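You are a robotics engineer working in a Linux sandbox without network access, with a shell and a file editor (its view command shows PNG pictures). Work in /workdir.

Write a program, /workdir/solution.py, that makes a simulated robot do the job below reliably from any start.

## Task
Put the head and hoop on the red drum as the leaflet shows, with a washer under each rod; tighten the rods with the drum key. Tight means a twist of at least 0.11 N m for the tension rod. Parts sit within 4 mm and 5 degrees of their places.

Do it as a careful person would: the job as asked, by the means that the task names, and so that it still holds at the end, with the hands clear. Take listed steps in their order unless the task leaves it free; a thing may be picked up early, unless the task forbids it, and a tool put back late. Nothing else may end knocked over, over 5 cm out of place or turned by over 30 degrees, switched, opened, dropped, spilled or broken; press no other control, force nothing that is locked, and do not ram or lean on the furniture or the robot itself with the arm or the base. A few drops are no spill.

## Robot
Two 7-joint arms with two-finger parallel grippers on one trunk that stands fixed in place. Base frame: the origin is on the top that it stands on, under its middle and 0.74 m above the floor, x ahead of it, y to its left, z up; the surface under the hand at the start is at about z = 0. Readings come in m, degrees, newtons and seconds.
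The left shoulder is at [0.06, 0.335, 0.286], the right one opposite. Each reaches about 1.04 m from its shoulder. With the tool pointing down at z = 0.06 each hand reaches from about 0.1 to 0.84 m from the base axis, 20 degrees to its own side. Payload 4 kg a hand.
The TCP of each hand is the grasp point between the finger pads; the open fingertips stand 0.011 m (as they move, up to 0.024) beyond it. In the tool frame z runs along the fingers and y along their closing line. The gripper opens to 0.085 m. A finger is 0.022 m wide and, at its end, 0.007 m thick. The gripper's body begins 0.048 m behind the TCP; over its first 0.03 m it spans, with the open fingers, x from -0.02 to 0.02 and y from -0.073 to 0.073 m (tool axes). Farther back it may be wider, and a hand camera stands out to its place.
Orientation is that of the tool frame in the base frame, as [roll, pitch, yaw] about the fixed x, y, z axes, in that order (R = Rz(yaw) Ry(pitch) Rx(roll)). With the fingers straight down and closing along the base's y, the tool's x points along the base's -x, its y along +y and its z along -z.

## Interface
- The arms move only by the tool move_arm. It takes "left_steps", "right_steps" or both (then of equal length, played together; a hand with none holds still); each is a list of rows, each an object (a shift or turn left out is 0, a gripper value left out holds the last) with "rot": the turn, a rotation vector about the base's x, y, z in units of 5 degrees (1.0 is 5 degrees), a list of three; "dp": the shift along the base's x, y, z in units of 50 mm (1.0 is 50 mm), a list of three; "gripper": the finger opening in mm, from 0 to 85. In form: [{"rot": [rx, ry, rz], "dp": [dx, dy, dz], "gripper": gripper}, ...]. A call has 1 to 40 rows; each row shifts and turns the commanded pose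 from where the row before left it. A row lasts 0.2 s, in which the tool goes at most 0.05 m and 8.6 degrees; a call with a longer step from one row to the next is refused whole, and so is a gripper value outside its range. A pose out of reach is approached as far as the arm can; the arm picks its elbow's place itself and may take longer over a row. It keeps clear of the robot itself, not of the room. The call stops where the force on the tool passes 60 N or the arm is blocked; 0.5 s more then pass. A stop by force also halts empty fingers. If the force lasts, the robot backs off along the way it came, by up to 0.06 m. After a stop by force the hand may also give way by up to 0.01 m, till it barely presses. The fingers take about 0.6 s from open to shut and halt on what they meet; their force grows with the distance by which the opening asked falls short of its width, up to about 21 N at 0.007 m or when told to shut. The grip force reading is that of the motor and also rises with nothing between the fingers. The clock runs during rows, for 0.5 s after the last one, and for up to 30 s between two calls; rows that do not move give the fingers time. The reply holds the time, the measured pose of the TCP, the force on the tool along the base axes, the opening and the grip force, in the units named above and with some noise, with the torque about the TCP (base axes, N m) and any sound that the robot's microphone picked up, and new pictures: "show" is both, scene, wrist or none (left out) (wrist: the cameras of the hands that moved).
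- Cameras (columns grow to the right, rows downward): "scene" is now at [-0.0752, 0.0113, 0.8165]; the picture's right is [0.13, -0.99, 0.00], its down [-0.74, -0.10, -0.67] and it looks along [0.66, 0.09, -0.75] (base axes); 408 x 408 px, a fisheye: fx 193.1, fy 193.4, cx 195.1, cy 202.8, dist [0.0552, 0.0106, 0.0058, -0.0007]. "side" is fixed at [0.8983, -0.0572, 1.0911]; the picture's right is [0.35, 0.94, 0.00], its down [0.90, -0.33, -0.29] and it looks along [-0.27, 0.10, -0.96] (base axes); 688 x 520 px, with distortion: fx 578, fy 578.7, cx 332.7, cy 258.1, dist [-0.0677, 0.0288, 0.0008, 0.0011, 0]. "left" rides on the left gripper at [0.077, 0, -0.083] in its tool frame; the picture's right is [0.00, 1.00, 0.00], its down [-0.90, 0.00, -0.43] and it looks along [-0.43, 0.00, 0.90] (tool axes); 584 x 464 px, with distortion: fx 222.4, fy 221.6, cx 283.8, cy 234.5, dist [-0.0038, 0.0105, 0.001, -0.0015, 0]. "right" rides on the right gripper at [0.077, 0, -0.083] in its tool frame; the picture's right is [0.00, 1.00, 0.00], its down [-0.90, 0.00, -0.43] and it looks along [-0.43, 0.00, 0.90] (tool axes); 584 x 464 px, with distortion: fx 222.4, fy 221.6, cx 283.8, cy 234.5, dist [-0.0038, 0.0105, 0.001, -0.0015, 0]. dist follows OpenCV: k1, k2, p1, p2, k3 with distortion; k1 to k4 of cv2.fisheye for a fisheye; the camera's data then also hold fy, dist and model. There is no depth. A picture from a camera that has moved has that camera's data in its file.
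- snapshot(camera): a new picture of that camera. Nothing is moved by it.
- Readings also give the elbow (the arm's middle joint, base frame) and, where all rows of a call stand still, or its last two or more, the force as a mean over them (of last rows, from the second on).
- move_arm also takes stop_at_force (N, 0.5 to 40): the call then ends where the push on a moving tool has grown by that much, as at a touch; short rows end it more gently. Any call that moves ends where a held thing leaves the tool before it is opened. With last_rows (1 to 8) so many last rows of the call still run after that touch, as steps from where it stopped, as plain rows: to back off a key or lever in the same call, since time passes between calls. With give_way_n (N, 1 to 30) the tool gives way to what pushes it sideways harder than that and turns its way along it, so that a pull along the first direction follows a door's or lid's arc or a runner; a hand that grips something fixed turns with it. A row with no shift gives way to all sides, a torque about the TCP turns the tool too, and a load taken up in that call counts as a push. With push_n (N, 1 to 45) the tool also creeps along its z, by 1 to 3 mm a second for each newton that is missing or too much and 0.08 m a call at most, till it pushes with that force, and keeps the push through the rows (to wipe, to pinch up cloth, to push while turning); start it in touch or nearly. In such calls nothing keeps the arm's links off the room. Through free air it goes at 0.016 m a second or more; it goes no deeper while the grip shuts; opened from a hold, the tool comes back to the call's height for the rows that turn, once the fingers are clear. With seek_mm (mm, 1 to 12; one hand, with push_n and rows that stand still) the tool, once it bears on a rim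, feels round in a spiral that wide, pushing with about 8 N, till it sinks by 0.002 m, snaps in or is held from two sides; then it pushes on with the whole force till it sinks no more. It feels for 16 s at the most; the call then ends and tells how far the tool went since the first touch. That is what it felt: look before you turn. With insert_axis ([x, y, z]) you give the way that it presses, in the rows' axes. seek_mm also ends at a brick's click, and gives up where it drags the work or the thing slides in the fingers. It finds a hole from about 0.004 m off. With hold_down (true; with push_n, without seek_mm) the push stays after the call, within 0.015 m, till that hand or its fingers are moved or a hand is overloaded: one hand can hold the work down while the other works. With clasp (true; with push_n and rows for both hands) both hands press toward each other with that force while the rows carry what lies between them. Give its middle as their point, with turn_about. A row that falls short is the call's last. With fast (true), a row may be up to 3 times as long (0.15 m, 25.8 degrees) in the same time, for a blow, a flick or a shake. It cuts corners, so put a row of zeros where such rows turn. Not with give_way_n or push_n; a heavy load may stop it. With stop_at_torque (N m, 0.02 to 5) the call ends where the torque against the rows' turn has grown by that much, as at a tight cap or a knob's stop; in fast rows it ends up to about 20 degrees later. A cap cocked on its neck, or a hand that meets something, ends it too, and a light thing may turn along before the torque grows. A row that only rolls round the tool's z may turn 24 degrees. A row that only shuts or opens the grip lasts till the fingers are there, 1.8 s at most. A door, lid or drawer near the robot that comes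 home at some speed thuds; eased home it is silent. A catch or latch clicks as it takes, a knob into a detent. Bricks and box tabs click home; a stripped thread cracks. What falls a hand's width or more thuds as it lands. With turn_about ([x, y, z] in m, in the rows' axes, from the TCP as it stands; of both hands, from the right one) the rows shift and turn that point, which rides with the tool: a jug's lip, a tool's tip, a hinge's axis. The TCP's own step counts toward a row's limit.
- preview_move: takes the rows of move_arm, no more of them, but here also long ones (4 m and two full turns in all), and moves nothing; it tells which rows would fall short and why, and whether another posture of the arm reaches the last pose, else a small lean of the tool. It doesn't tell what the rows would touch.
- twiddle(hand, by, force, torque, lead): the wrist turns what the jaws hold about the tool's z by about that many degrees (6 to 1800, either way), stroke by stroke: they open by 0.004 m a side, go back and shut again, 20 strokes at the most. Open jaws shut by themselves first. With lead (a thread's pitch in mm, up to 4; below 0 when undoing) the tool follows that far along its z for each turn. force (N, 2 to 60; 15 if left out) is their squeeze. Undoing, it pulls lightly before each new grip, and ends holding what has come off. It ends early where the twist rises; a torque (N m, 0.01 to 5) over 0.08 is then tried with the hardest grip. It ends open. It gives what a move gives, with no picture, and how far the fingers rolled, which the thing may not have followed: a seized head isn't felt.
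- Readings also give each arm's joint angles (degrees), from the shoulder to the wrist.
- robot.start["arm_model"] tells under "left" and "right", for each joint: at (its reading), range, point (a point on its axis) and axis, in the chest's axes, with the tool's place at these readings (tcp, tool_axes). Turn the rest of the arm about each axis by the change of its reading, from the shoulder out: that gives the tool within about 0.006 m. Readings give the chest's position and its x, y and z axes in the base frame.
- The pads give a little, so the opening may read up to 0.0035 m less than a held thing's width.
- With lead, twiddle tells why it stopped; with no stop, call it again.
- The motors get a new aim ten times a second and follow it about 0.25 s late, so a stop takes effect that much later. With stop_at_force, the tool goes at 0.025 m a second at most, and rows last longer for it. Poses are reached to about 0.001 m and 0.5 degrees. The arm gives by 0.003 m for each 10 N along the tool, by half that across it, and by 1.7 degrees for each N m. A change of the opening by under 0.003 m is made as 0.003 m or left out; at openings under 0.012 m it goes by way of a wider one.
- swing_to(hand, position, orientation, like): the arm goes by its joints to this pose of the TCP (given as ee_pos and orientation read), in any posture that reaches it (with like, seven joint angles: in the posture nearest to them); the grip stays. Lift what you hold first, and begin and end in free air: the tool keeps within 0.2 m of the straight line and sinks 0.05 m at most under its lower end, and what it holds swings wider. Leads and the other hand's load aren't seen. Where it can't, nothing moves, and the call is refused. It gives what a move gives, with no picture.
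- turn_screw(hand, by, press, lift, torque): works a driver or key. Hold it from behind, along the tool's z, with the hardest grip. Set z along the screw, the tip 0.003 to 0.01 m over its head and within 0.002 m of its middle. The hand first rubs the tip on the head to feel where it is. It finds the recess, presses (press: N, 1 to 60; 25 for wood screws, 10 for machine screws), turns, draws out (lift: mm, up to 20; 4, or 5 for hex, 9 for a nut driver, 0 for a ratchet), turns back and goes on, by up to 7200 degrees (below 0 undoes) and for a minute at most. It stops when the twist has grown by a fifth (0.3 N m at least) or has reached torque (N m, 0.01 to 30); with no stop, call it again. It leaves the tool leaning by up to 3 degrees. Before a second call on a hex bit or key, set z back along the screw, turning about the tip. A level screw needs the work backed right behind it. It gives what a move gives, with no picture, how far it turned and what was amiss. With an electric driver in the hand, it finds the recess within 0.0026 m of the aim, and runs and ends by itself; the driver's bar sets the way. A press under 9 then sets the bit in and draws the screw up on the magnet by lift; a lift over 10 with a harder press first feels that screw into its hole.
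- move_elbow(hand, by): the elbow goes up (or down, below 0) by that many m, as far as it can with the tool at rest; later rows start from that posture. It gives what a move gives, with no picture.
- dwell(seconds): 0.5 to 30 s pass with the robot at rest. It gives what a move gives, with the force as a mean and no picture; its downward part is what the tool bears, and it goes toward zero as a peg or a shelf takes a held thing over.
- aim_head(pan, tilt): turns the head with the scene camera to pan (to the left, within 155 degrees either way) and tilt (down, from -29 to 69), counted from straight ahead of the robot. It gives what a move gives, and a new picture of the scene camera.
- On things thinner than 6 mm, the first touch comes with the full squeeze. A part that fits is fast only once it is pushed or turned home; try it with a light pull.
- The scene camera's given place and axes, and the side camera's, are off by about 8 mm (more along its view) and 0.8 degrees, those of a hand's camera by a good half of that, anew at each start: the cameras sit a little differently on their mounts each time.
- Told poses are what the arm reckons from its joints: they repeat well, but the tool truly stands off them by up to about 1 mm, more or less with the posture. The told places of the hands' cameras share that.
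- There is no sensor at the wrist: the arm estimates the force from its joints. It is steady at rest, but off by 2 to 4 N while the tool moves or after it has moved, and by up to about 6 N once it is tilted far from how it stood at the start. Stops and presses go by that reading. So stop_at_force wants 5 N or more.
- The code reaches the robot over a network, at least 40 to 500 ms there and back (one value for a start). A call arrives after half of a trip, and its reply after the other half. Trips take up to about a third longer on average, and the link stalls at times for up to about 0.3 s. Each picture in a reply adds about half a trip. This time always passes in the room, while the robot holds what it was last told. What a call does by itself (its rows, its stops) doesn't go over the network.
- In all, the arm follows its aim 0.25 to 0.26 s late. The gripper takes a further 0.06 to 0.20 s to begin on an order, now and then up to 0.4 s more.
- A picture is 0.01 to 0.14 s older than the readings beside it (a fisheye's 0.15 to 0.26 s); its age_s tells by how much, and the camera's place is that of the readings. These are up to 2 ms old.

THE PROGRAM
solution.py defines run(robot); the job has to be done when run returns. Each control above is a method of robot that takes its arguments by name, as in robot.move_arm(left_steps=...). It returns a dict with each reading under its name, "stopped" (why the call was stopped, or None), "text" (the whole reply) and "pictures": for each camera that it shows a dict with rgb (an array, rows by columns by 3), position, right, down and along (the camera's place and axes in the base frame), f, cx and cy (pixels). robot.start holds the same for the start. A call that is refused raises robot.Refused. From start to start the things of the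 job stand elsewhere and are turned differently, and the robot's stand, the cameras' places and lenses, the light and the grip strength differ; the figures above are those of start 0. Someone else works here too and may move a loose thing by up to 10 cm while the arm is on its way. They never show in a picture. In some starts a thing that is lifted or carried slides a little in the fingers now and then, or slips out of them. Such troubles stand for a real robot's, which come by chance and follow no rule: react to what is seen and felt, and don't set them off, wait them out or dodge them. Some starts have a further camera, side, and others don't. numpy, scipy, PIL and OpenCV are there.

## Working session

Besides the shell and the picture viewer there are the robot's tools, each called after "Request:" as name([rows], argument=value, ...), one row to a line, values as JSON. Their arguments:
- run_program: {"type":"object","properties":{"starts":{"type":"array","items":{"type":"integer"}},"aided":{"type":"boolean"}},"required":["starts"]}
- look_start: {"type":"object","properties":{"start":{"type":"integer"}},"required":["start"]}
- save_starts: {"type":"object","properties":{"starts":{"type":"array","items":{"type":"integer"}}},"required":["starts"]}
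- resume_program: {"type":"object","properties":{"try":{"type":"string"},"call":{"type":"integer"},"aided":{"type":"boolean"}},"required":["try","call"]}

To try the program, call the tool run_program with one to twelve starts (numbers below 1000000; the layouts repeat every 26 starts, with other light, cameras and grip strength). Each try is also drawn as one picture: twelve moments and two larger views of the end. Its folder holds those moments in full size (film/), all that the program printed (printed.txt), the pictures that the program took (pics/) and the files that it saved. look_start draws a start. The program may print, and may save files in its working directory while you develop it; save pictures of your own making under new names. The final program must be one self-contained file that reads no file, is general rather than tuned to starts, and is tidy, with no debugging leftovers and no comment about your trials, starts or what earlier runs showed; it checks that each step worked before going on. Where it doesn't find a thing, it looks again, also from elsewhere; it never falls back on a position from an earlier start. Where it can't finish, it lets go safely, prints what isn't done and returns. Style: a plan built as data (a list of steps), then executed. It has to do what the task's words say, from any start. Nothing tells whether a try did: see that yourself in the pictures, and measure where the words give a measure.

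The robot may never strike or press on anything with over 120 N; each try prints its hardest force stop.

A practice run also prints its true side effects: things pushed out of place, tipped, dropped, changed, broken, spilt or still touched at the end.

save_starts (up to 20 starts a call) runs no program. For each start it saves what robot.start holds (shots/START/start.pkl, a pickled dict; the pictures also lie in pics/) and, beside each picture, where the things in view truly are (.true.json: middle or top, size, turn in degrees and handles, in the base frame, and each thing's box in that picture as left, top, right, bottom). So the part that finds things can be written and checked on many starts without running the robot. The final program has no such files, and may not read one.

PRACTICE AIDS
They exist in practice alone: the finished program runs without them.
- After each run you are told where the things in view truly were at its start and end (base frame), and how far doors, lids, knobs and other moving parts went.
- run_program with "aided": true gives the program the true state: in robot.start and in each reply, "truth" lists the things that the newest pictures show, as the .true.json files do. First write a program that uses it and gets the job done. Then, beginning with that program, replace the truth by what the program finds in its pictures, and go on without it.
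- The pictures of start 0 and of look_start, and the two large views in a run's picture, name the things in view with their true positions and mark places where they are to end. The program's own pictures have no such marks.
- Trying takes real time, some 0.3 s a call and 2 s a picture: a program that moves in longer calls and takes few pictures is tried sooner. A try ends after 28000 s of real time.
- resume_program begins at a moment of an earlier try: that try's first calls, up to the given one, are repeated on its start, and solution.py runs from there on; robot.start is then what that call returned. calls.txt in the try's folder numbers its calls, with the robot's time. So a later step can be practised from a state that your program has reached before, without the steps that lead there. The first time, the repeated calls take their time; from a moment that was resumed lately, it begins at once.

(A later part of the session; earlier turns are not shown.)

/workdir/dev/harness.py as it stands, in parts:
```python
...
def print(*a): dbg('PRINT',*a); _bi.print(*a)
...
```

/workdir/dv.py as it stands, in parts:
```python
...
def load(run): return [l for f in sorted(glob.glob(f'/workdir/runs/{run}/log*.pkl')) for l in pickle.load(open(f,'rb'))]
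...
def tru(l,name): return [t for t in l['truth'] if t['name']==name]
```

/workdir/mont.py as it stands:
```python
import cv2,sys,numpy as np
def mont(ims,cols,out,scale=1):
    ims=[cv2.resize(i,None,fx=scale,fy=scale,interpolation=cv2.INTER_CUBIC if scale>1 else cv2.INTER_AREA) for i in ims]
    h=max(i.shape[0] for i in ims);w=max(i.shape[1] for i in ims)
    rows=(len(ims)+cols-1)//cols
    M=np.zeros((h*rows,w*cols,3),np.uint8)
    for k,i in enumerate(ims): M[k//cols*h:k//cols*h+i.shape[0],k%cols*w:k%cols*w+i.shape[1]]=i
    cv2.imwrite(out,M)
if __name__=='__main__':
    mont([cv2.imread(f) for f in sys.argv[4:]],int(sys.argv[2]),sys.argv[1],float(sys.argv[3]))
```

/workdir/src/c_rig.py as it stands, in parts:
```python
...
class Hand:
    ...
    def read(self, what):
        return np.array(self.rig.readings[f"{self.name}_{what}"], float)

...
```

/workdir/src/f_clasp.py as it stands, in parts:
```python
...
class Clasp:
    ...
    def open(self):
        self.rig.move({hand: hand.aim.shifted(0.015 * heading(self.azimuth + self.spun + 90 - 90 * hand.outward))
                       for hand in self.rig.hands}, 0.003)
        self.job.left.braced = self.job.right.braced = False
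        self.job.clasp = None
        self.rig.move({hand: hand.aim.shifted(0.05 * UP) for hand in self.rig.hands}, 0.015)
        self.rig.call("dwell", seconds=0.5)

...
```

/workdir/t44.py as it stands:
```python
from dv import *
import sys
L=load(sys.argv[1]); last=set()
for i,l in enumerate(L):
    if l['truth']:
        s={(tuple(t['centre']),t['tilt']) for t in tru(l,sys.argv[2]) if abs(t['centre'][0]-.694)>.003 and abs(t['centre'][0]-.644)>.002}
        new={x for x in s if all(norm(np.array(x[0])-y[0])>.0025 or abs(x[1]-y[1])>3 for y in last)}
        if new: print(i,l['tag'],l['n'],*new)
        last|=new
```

```bash
cd /workdir; cat > fin.py <<'E'
import sys,glob,re
for d in sorted(glob.glob(f'runs/{sys.argv[1]}_start*')):
    L=open(d+'/out.txt').read().split('\n'); step=None; tw={}; n={}
    for l in L:
        if l.startswith('STEP'): step=int(l.split()[1])
        if l.startswith('TWIST'): tw.setdefault(step,[]).append(l.split()[1:3])
    s=' '.join(f"[{len(v)}:{v[-1][0]} {' '.join(x[1] for x in v[-2:])}]" for k,v in tw.items() if k>=19)
    early=[k for k in tw if k<19]
    kf=[l for l in L if '= key_shape' in l][-1:]
    th=sum(l.startswith('THREAD') for l in L); nud=sum('resting_hoop Spot' in l for l in L)
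    print(d[-7:],s,'early',early,'thread',th,'hooplooks',nud,kf and kf[0].split('match')[1][:5],kf and kf[0].split('=')[2].split(']')[0])
E
python3 fin.py 046; grep TRUE runs/046_start58/out.txt | tail -1 | cut -c1-700; python3 t44.py 046_start58 "tension rod" | tail -12; python3 - <<'E'
from dv import *
for r in sorted(glob.glob('runs/046_start*')):
    L=load(r[5:]); print(r[-2:],[(t['centre'],t['yaw'],t['tilt']) for t in tru(L[-1],'drum key')],end='; ')
E
```

```text
start50 [12:2224 0.28 0.39] [12:2223 0.22 0.28] [12:2224 0.27 0.30] [12:2224 0.25 0.24] early [] thread 4 hooplooks 2  0.56 [0.2, 0.8
start51 [11:2216 0.26 0.23] [12:2223 0.21 0.28] [12:2224 0.21 0.25] [13:2232 0.20 0.39] early [] thread 4 hooplooks 2  0.53 [-1.2, -0.3
start52 [12:2223 0.22 0.29] [12:2223 0.21 0.36] [12:2224 0.20 0.27] [11:2217 0.20 0.23] early [] thread 4 hooplooks 2  0.54 [-0.3, -0.2
start53 [12:2225 0.20 0.29] [12:2215 0.20 0.26] [12:2223 0.22 0.32] [11:2216 0.19 0.24] early [] thread 4 hooplooks 4  0.61 [-0.7, -0.2
start54 [12:2223 0.21 0.29] [11:2216 0.20 0.33] [12:2225 0.20 0.27] [12:2221 0.20 0.35] early [] thread 5 hooplooks 2  0.51 [-0.8, -0.3
start55 [12:2225 0.22 0.30] [11:2216 0.19 0.25] [12:2225 0.21 0.28] [12:2224 0.26 0.28] early [] thread 4 hooplooks 2  0.66 [-0.4, -0.4
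start56 [12:2224 0.22 0.39] [10:2209 0.19 0.23] [11:2216 0.18 0.24] [11:2216 0.20 0.26] early [] thread 4 hooplooks 3  0.53 [-0.7, -0.2
start57 [12:2224 0.21 0.30] [12:2223 0.22 0.33] [14:2239 0.33 0.48] [12:2223 0.22 0.29] early [] thread 4 hooplooks 4  0.51 [0.4, -0.1
start58 [11:2215 0.19 0.26] [10:2209 0.18 0.23] [13:2232 0.33 0.44] [12:2225 0.23 0.52] early [] thread 4 hooplooks 6  0.59 [-0.8, 0.0
start59 [11:2217 0.20 0.26] [11:2215 0.22 0.33] [12:2224 0.19 0.27] [12:2220 0.25 0.24] early [] thread 4 hooplooks 2  0.61 [-0.7, 0.7
start60 [12:2224 0.19 0.25] [12:2224 0.26 0.41] [12:2224 0.23 0.27] [12:2223 0.23 0.36] early [] thread 4 hooplooks 2  0.48 [-0.3, -0.3
start61 [12:2223 0.23 0.30] [11:2216 0.23 0.36] [12:2225 0.23 0.29] [12:2224 0.21 0.40] early [] thread 4 hooplooks 2  0.57 [0.3, -0.5
   TRUE shell [0.483, 0.039, 0.05] y-109.0 t0; head [0.482, 0.04, 0.093] y90.0 t0; hoop [0.483, 0.04, 0.098] y-20.0 t0; washer [0.593, 0.092, 0.097] y125.0 t0; washer [0.43, 0.149, 0.097] y-156.0 t0; washer [0.373, -0.013, 0.097] y-67.0 t0; washer [0.536, -0.07, 0.097] y-65.0 t0; rod [0.593, 0.092, 0.083] y63.0 t0; rod [0.43, 0.149, 0.083] y171.0 t0; rod [0.536, -0.071, 0.083] y-23.0 t0;
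77 put_rod 269 ((0.43, 0.147, 0.157), 1)
78 put_rod 285 ((0.592, 0.093, 0.09), 0)
79 put_rod 293 ((0.429, 0.148, 0.09), 0) ((0.393, -0.006, 0.157), 0)
80 put_rod 295 ((0.374, -0.017, 0.157), 0)
82 put_rod 320 ((0.374, -0.016, 0.09), 0)
88 put_rod 337 ((0.526, -0.051, 0.157), 1)
89 put_rod 339 ((0.536, -0.071, 0.157), 1)
90 run_down 355 ((0.537, -0.07, 0.09), 0)
101 run_down 450 ((0.592, 0.094, 0.083), 0)
103 run_down 490 ((0.429, 0.149, 0.083), 0)
105 run_down 533 ((0.373, -0.014, 0.083), 0)
107 tighten 599 ((0.536, -0.07, 0.083), 0)
50 [([0.644, 0.146, 0.05], 180.0, 0)]; 51 [([0.694, 0.145, 0.05], 180.0, 0)]; 52 [([0.694, 0.145, 0.05], -180.0, 0)]; 53 [([0.694, 0.145, 0.05], -180.0, 0)]; 54 [([0.694, 0.145, 0.05], 180.0, 0)]; 55 [([0.694, 0.145, 0.05], 180.0, 0)]; 56 [([0.644, 0.145, 0.05], -180.0, 0)]; 57 [([0.694, 0.145, 0.05], -180.0, 0)]; 58 [([0.694, 0.145, 0.05], 0.0, 0)]; 59 [([0.694, 0.145, 0.05], -180.0, 0)]; 60 [([0.694, 0.145, 0.05], -180.0, 0)]; 61 [([0.694, 0.145, 0.05], -180.0, 0)]; 
```

View /workdir/runs/046_start58/film.png

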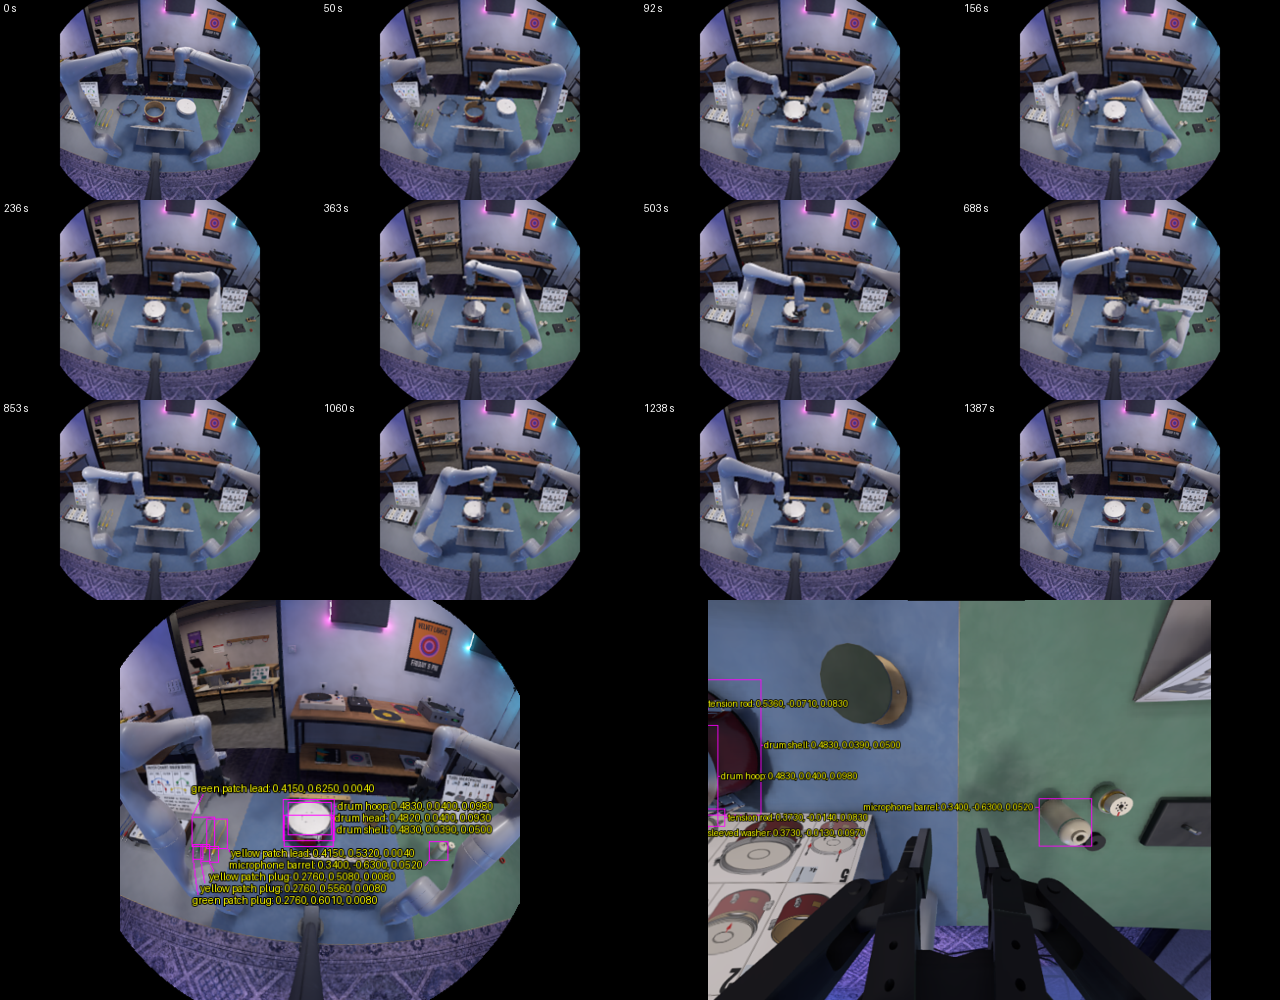

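```bash
cd /workdir && cat mk.sh && ./mk.sh && wc solution.py && wc src/*.py && python3 -c "import ast;ast.parse(open('solution.py').read())" && cat src/a_base.py src/y_plan.py src/z_run.py
```

```text
#!/bin/bash
# mk.sh [dev files...] : build solution.py
cd /workdir; cat src/*.py "$@" > solution.py; python3 -c "import ast;ast.parse(open('/workdir/solution.py').read())"
 2078 11819 96567 solution.py
  160   817  6090 src/a_base.py
  157  1065  8238 src/b_view.py
  221  1304 11298 src/c_rig.py
  183  1158  9464 src/d_find.py
  169   996  7931 src/e_job.py
  275  1464 12396 src/f_clasp.py
  282  1472 11971 src/g_small.py
  263  1488 11845 src/h_key.py
  270  1641 13914 src/i_lost.py
   30   130   969 src/y_plan.py
   68   284  2451 src/z_run.py
 2078 11819 96567 total
"""Assemble the red drum: head, hoop, four washers, four rods, then tighten with the key.

Lengths are in metres and angles in degrees, in the robot's base frame. Everything is
found with the two hand cameras, by fitting outlines of the parts to the pictures.
"""
from dataclasses import dataclass
from itertools import product

import cv2
import numpy as np
from scipy.ndimage import gaussian_filter1d
from scipy.optimize import least_squares, minimize
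from scipy.spatial.transform import Rotation

UP = np.array([0.0, 0.0, 1.0])

# The robot.
CAMERA_AT, CAMERA_PITCH = np.array([0.077, 0.0, -0.083]), 25.5
FINGER_HALF, WIDE_OPEN = 0.011, 0.085
WRIST, REACH, FOLDED, WRIST_END = 0.309, 0.729, 0.25, 170.0
CRUISE, USUAL_POSTURE = 0.21, [-35, 20, -30, 80, 10, 80, 0]

# Shapes of the parts. A (radius, height) pair is a circular edge, measured from the part's foot.
SHELL_RIM = ((0.1000, 0.0965), (0.0918, 0.0965))
SHELL_RADIUS, SHELL_TOP = 0.100, 0.100
LUG_CIRCLE, LUG_TOP, LUG_RADIUS, LUG_MOUTH = 0.122, 0.063, 0.0082, 0.0038
HEAD_RING, HEAD_LINE, HEAD_TALL, HEAD_RADIUS = 0.0327, 0.0013, 0.0175, 0.1085
STAND_RADIUS, HEAD_ON_STAND, HEAD_SEAT, HOOP_SEAT, HOOP_LOOSE = 0.050, 0.060, 0.084, 0.083, 0.0847
HOOP_LIP, CAUGHT_LIFT, CAUGHT_TILT = (0.1092, 0.0283), 0.005, 2.8
HOOP_INNER_TOP, HOOP_INNER_FOOT = (0.1040, 0.0262), (0.1040, 0.0080)
EAR_TOP, EAR_HOLE, EAR_ROUND = 0.0110, 0.0050, 0.0100
LEAFLET_FACE = np.array([(0.0, -0.21, 0.0), (0.0, 0.21, 0.0), (-0.135, 0.21, 0.265), (-0.135, -0.21, 0.265)])
RACK_TOP, RACK_HALF, RACK_ENDS, RACK_PITCH, KEY_SLOT = 0.030, 0.018, (-0.02, 0.34), 0.038, 0.315
WASHER_RADIUS, WASHER_TALL, WASHER_BORE = 0.0071, 0.008, 0.0030
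ROD_LONG, ROD_SQUARE, ROD_COLLAR, ROD_SEAT, ROD_PITCH = 0.060, 0.0051, (0.00545, 0.051), 0.060, 0.00106
KEY_TALL, KEY_WING, KEY_SOCKET = 0.040, (0.046, 0.007, 0.015), 0.008
EAR_SEAT, SKIN = HOOP_SEAT + EAR_TOP, HEAD_SEAT + HEAD_TALL


class Trouble(Exception):
    """A step did not come out as it should."""


# ---------------------------------------------------------------- geometry

def heading(angle):
    """Level unit vector(s) at this angle from the base's x."""
    a = np.radians(angle)
    return np.stack([np.cos(a), np.sin(a), np.zeros_like(a)], -1)


def bearing(vector):
    return float(np.degrees(np.arctan2(vector[1], vector[0])))


def wrap(angle, period=360.0):
    return (angle + period / 2) % period - period / 2


def norm(vector):
    return float(np.linalg.norm(vector))


def level(point, z=0.0):
    return np.array([point[0], point[1], z])


def turn(rotvec):
    return Rotation.from_rotvec(rotvec, degrees=True).as_matrix()


def rotvec(matrix):
    return Rotation.from_matrix(matrix).as_rotvec(degrees=True)


def tool_axes(camera_side, lean=0.0, toward=0.0):
    """Fingers down, the camera on the side `camera_side`, the wrist leaning `toward` a heading."""
    return turn(lean * heading(toward + 90)) @ turn(camera_side * UP) @ np.diag([1.0, -1.0, -1.0])


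def side_and_lean(axes):
    """The camera's side and the lean (a level rotation vector) of tool axes."""
    across = np.cross(-UP, axes[:, 2])
    lean = across / max(norm(across), 1e-9) * np.degrees(np.arctan2(norm(across), -axes[2, 2]))
    return bearing(turn(-lean) @ axes[:, 0]), lean


@dataclass
class Pose:
    """Place and axes of a tool."""
    at: np.ndarray
    axes: np.ndarray

    @property
    def side(self):
        return side_and_lean(self.axes)[0]

    def shifted(self, shift):
        return Pose(self.at + shift, self.axes)

    def turned(self, angle, about):
        spin = turn(angle * UP)
        return Pose(about + spin @ (self.at - about), spin @ self.axes)

    def point(self, in_tool):
        return self.at + np.asarray(in_tool) @ self.axes.T


def pose_with(in_tool, at, axes):
    """The pose that brings a point of the tool to a place."""
    return Pose(np.asarray(at, float) - axes @ in_tool, axes)


def viewpoint(eye, side, pitch=0.0):
    """The camera at `eye`, looking down, or by `pitch` back toward its fingers."""
    return pose_with(CAMERA_AT, eye, tool_axes(side, pitch - CAMERA_PITCH, side))


def fingertip(opening):
    """How far the fingertips stand beyond the TCP at this opening."""
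    return 0.011 + 0.95 * (np.sqrt(0.05715 ** 2 - (opening / 2 - 0.0049) ** 2) - 0.043)


# An outline is an array of rows (x, y, z, tx, ty, tz): points on edges, with their tangents.

def arc(radius, z, count=90, start=0.0, end=360.0, centre=(0.0, 0.0)):
    angles = start + (end - start) * (np.arange(count) + 0.5) / count
    return np.hstack([level(centre, z) + radius * heading(angles), heading(angles + 90)])


def segment(a, b, count=8):
    a, b = np.array(a, float), np.array(b, float)
    points = a + np.outer((np.arange(count) + 0.5) / count, b - a)
    return np.hstack([points, np.tile((b - a) / norm(b - a), (count, 1))])


def post(eye, radius, low, high):
    """The edges of an upright cylinder, as seen from `eye`."""
    toward = bearing(eye)
    sides = [segment(foot + low * UP, foot + high * UP, int((high - low) / 0.0015))
             for foot in radius * heading(toward + np.array([90, -90]))]
    return np.vstack([arc(radius, high, 28), arc(radius, low, 14, toward - 90, toward + 90), *sides])


def block(eye, size, top, rounding):
    """The silhouette of an upright box with rounded edges, as seen from `eye`."""
    half, centre, edges = np.diag(np.array(size) / 2 - rounding), (top - size[2] / 2) * UP, []
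    for k, s, t in product(range(3), (1, -1), (1, -1)):
        along, a, b = half[k], s * half[k - 1], t * half[k - 2]
        sight = eye - centre - a - b
        if (sight @ a) * (sight @ b) < 0:
            out = np.cross(along, sight)
            middle = centre + a + b + rounding * out / norm(out) * np.sign(out @ (a + b))
            edges.append(segment(middle - along, middle + along, 5 + int(size[k] / 0.004)))
    return np.vstack(edges)


def placed(outline, origin, yaw=0.0, tilt=(0.0, 0.0)):
    axes = turn([tilt[0], tilt[1], 0.0]) @ turn(yaw * UP)
    return np.hstack([outline[:, :3] @ axes.T + origin, outline[:, 3:] @ axes.T])


# ---------------------------------------------------------------- the plan

def unwind_arms(job):
    for hand in job.rig.hands:
        hand.unwind()


def clear_hands(job):
    for hand in job.rig.hands:
        hand.park()


TRIES, CROSSWISE = 4, (3, 1, 0, 2)
PLAN = [
    ("ready the arms", unwind_arms),
    ("find the head", locate_head),
    ("measure the right camera", measure_right_camera),
    ("find the leaflet and the rack", locate_furnishings),
    ("put the head on the shell", fit_head),
    ("measure the left camera", measure_left_camera),
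    ("put the hoop on the head", fit_hoop_on),
    *((f"put washer {k + 1} on its ear", put_washer, k) for k in range(4)),
    *((f"put rod {k + 1} into its lug", put_rod, k) for k in range(4)),
    *((f"run rod {k + 1} down", run_down, k) for k in range(4)),
    *((f"tighten rod {k + 1}", tighten, k) for k in CROSSWISE),
    ("put the key back", return_key),
    ("move the hands clear", clear_hands),
]


def free_hands(job):
    """Put down what is clasped, leave the key on its rod, and lift the hands into free air."""
    if job.clasp is not None:
        job.clasp.put_back()
    for hand in job.rig.hands:
        hand.braced, hand.aim = False, hand.pose
    if job.held is not None and (job.key_on is not None or not job.held.holds()):
        (leave_key if job.held.part is KEY else let_go)(job)
    if job.pinch is not None and not job.pinch.holds():
        job.pinch = None
    for hand in job.rig.hands:
        if hand.opening < 0.023 and all(load is None or load.hand is not hand for load in (job.held, job.pinch)):
            hand.grip(0.024)
    job.rig.move({hand: hand.within_reach(hand.aim.shifted(max(CRUISE - hand.aim.at[2], 0.0) * UP)) for hand in job.rig.hands}, 0.01)
    if job.pinch is not None:
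        job.pinch.lay_on_head()


def recover(job):
    """After trouble: free the hands, and see where the drum is and how its hoop lies."""
    free_hands(job)
    unwind_arms(job)
    if len(job.drum_shape) > 1:
        hand = job.left if job.held is not None and job.held.hand is job.right else job.right
        locate_drum(job, job.alone(hand))
        if job.lug_top == EAR_SEAT and len(job.rods) < 4:
            seat_hoop(job, hand, inspect_hoop(job, hand))


def lay_down(job):
    """Set a held small part down on the table, beside the drum."""
    if job.held is not None:
        hand = job.alone(job.held.hand)
        hand.travel(job.held.pose(level(job.drum.at, 0.03) + 0.19 * heading(90 * hand.outward), 0.0), CRUISE)
        job.held.lower(0.0)
        let_go(job)


def attempt(job, name, action, *arguments):
    """Do one step of the plan, trying again after trouble; tell whether it is done."""
    for retry in range(TRIES):
        try:
            if retry:
                recover(job)
            action(job, *arguments)
            return True
        except Trouble as trouble:
            print(f"{name}: {trouble}")
    return False


def give_up(job, steps):
    for action in (free_hands, lay_down, clear_hands):
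        try:
            action(job)
        except Trouble as trouble:
            print(f"while letting go: {trouble}")
    print("Not done: " + "; ".join(name for name, *_ in steps))


def run(robot):
    job = Job(robot)
    for number, step in enumerate(PLAN):
        if not attempt(job, *step):
            return give_up(job, PLAN[number:])
    print("The drum is assembled.")
```

```bash
cd /workdir && cat > unused.py <<'E'
import ast,re,collections
src=open('solution.py').read()
t=ast.parse(src)
names=collections.Counter()
for n in ast.walk(t):
    if isinstance(n,ast.Name) and isinstance(n.ctx,ast.Load): names[n.id]+=1
    if isinstance(n,ast.Attribute) and isinstance(n.ctx,ast.Load): names[n.attr]+=1
defs=[]
for n in t.body:
    if isinstance(n,(ast.FunctionDef,ast.ClassDef)):
        defs.append(n.name)
        if isinstance(n,ast.ClassDef):
            for m in n.body:
                if isinstance(m,ast.FunctionDef): defs.append(m.name)
    if isinstance(n,ast.Assign):
        for x in ast.walk(n):
            if isinstance(x,ast.Name) and isinstance(x.ctx,ast.Store): defs.append(x.id)
    if isinstance(n,(ast.Import,ast.ImportFrom)):
        for a in n.names: defs.append(a.asname or a.name)
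print('unused',[d for d in defs if not names[d] and not d.startswith('__')])
# unused locals / args
for f in ast.walk(t):
    if isinstance(f,ast.FunctionDef):
        st=set();ld=set()
        for x in ast.walk(f):
            if isinstance(x,ast.Name): (ld if isinstance(x.ctx,ast.Load) else st).add(x.id)
        for a in f.args.args: st.add(a.arg)
        u=[s for s in st-ld if s not in('_','self')]
        if u: print(f.name,u)
# attrs stored never loaded
sa=set(n.attr for n in ast.walk(t) if isinstance(n,ast.Attribute) and isinstance(n.ctx,ast.Store))
print('attrs',[a for a in sa if not names[a]])
import builtins
allst=set(n.id for n in ast.walk(t) if isinstance(n,ast.Name) and isinstance(n.ctx,ast.Store))|set(defs)|set(a.arg for n in ast.walk(t) if isinstance(n,ast.arguments) for a in n.args+n.kwonlyargs+([n.vararg] if n.vararg else [])+([n.kwarg] if n.kwarg else []))|set(n.name for n in ast.walk(t) if isinstance(n,(ast.FunctionDef,ast.ExceptHandler)))
print('undefined',set(n.id for n in ast.walk(t) if isinstance(n,ast.Name) and isinstance(n.ctx,ast.Load))-allst-set(dir(builtins)))
print('long',[(i+1,len(l)) for i,l in enumerate(src.split('\n')) if len(l)>140])
E
python3 unused.py; grep -n "truth\|open(\|print(" solution.py; grep -n "#" solution.py
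```

```text
unused ['run']
rod_shape ['eye']
bare_ear ['eye']
rack_end ['eye']
model ['view']
attrs ['limits']
undefined set()
long [(473, 155), (1762, 143), (1921, 146)]
1001:    def open(self):
1012:        self.open()
1059:    clasp.open()
1123:    clasp.open()
2060:            print(f"{name}: {trouble}")
2069:            print(f"while letting go: {trouble}")
2070:    print("Not done: " + "; ".join(name for name, *_ in steps))
2078:    print("The drum is assembled.")
17:# The robot.
23:# Shapes of the parts. A (radius, height) pair is a circular edge, measured from the part's foot.
44:# ---------------------------------------------------------------- geometry
124:# An outline is an array of rows (x, y, z, tx, ty, tz): points on edges, with their tangents.
163:# ---------------------------------------------------------------- pictures
320:# ---------------------------------------------------------------- room and arms
541:# ---------------------------------------------------------------- finding the large things
724:# ---------------------------------------------------------------- what is known of the workplace
733:        self.ring = None  # the middle of the ring on the head, once the head is on the shell
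893:# ---------------------------------------------------------------- head and hoop, carried between both hands
1168:# ---------------------------------------------------------------- washers and rods
1169:# A shape gives a part's outline, about the middle of its foot, as seen from an eye in the part's axes.
1174:WASHER_PLAY = 0.0015  # how far a rod can stand off the middle of an ear's hole
1233:    racked: object  # its shape in the rack
1234:    slots: tuple  # its places along the rack
1235:    foot: float  # the height of its foot there
1236:    grip: float  # the height of the fingertips over its foot
1237:    inset: float  # how far from the middle of the pads it is held
1450:# ---------------------------------------------------------------- the key
1452:KEY_CLEAR, KEY_LOOSE = 0.056, 0.013  # an opening clear of the wing, and one that drives it without dragging the drum
1453:KEY_SLACK, LOOSE_SLACK, KEY_GIVE = 6.5, 20.0, 10.0  # degrees of play on a rod and in loose fingers, and of give per N m
1457:WING_TOP = [(x, KEY_TALL) for x in np.linspace(-0.018, 0.018, 30)]  # smooth in a picture
1458:WING_GLINT = [(0.0212, 0.0397), (0.0220, 0.0392), (0.0227, 0.0383)]  # the rounding, which mirrors the room
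1459:RUN_IN, TIGHT_STEP = 2130.0, 8.0  # the turn that leaves a collar just over its washer, and the steps after it
1460:TWIST = 0.22  # N m, twice what counts as tight
1713:# ---------------------------------------------------------------- a part that has slipped from the fingers
1716:TABLE_END = 0.06  # how far the table goes on behind the rack
1717:KNOWN_BY = {WASHER.name: 0.8, ROD.name: 0.45, KEY.name: 0.55}  # the least match of a loose part's outline
1718:MEETING = np.array([0.50, 0.0, 0.26])  # where one hand passes a part to the other
1749:    tilt: tuple  # its turn from upright, a rotation vector
1750:    middle: float  # the height of its middle
1751:    tips: float  # the height at which fingertips pinch it
1752:    grips: list  # the first is the surest
1753:    steady: bool = True  # whether it can be taken for use as it lies
1983:# ---------------------------------------------------------------- the plan
```

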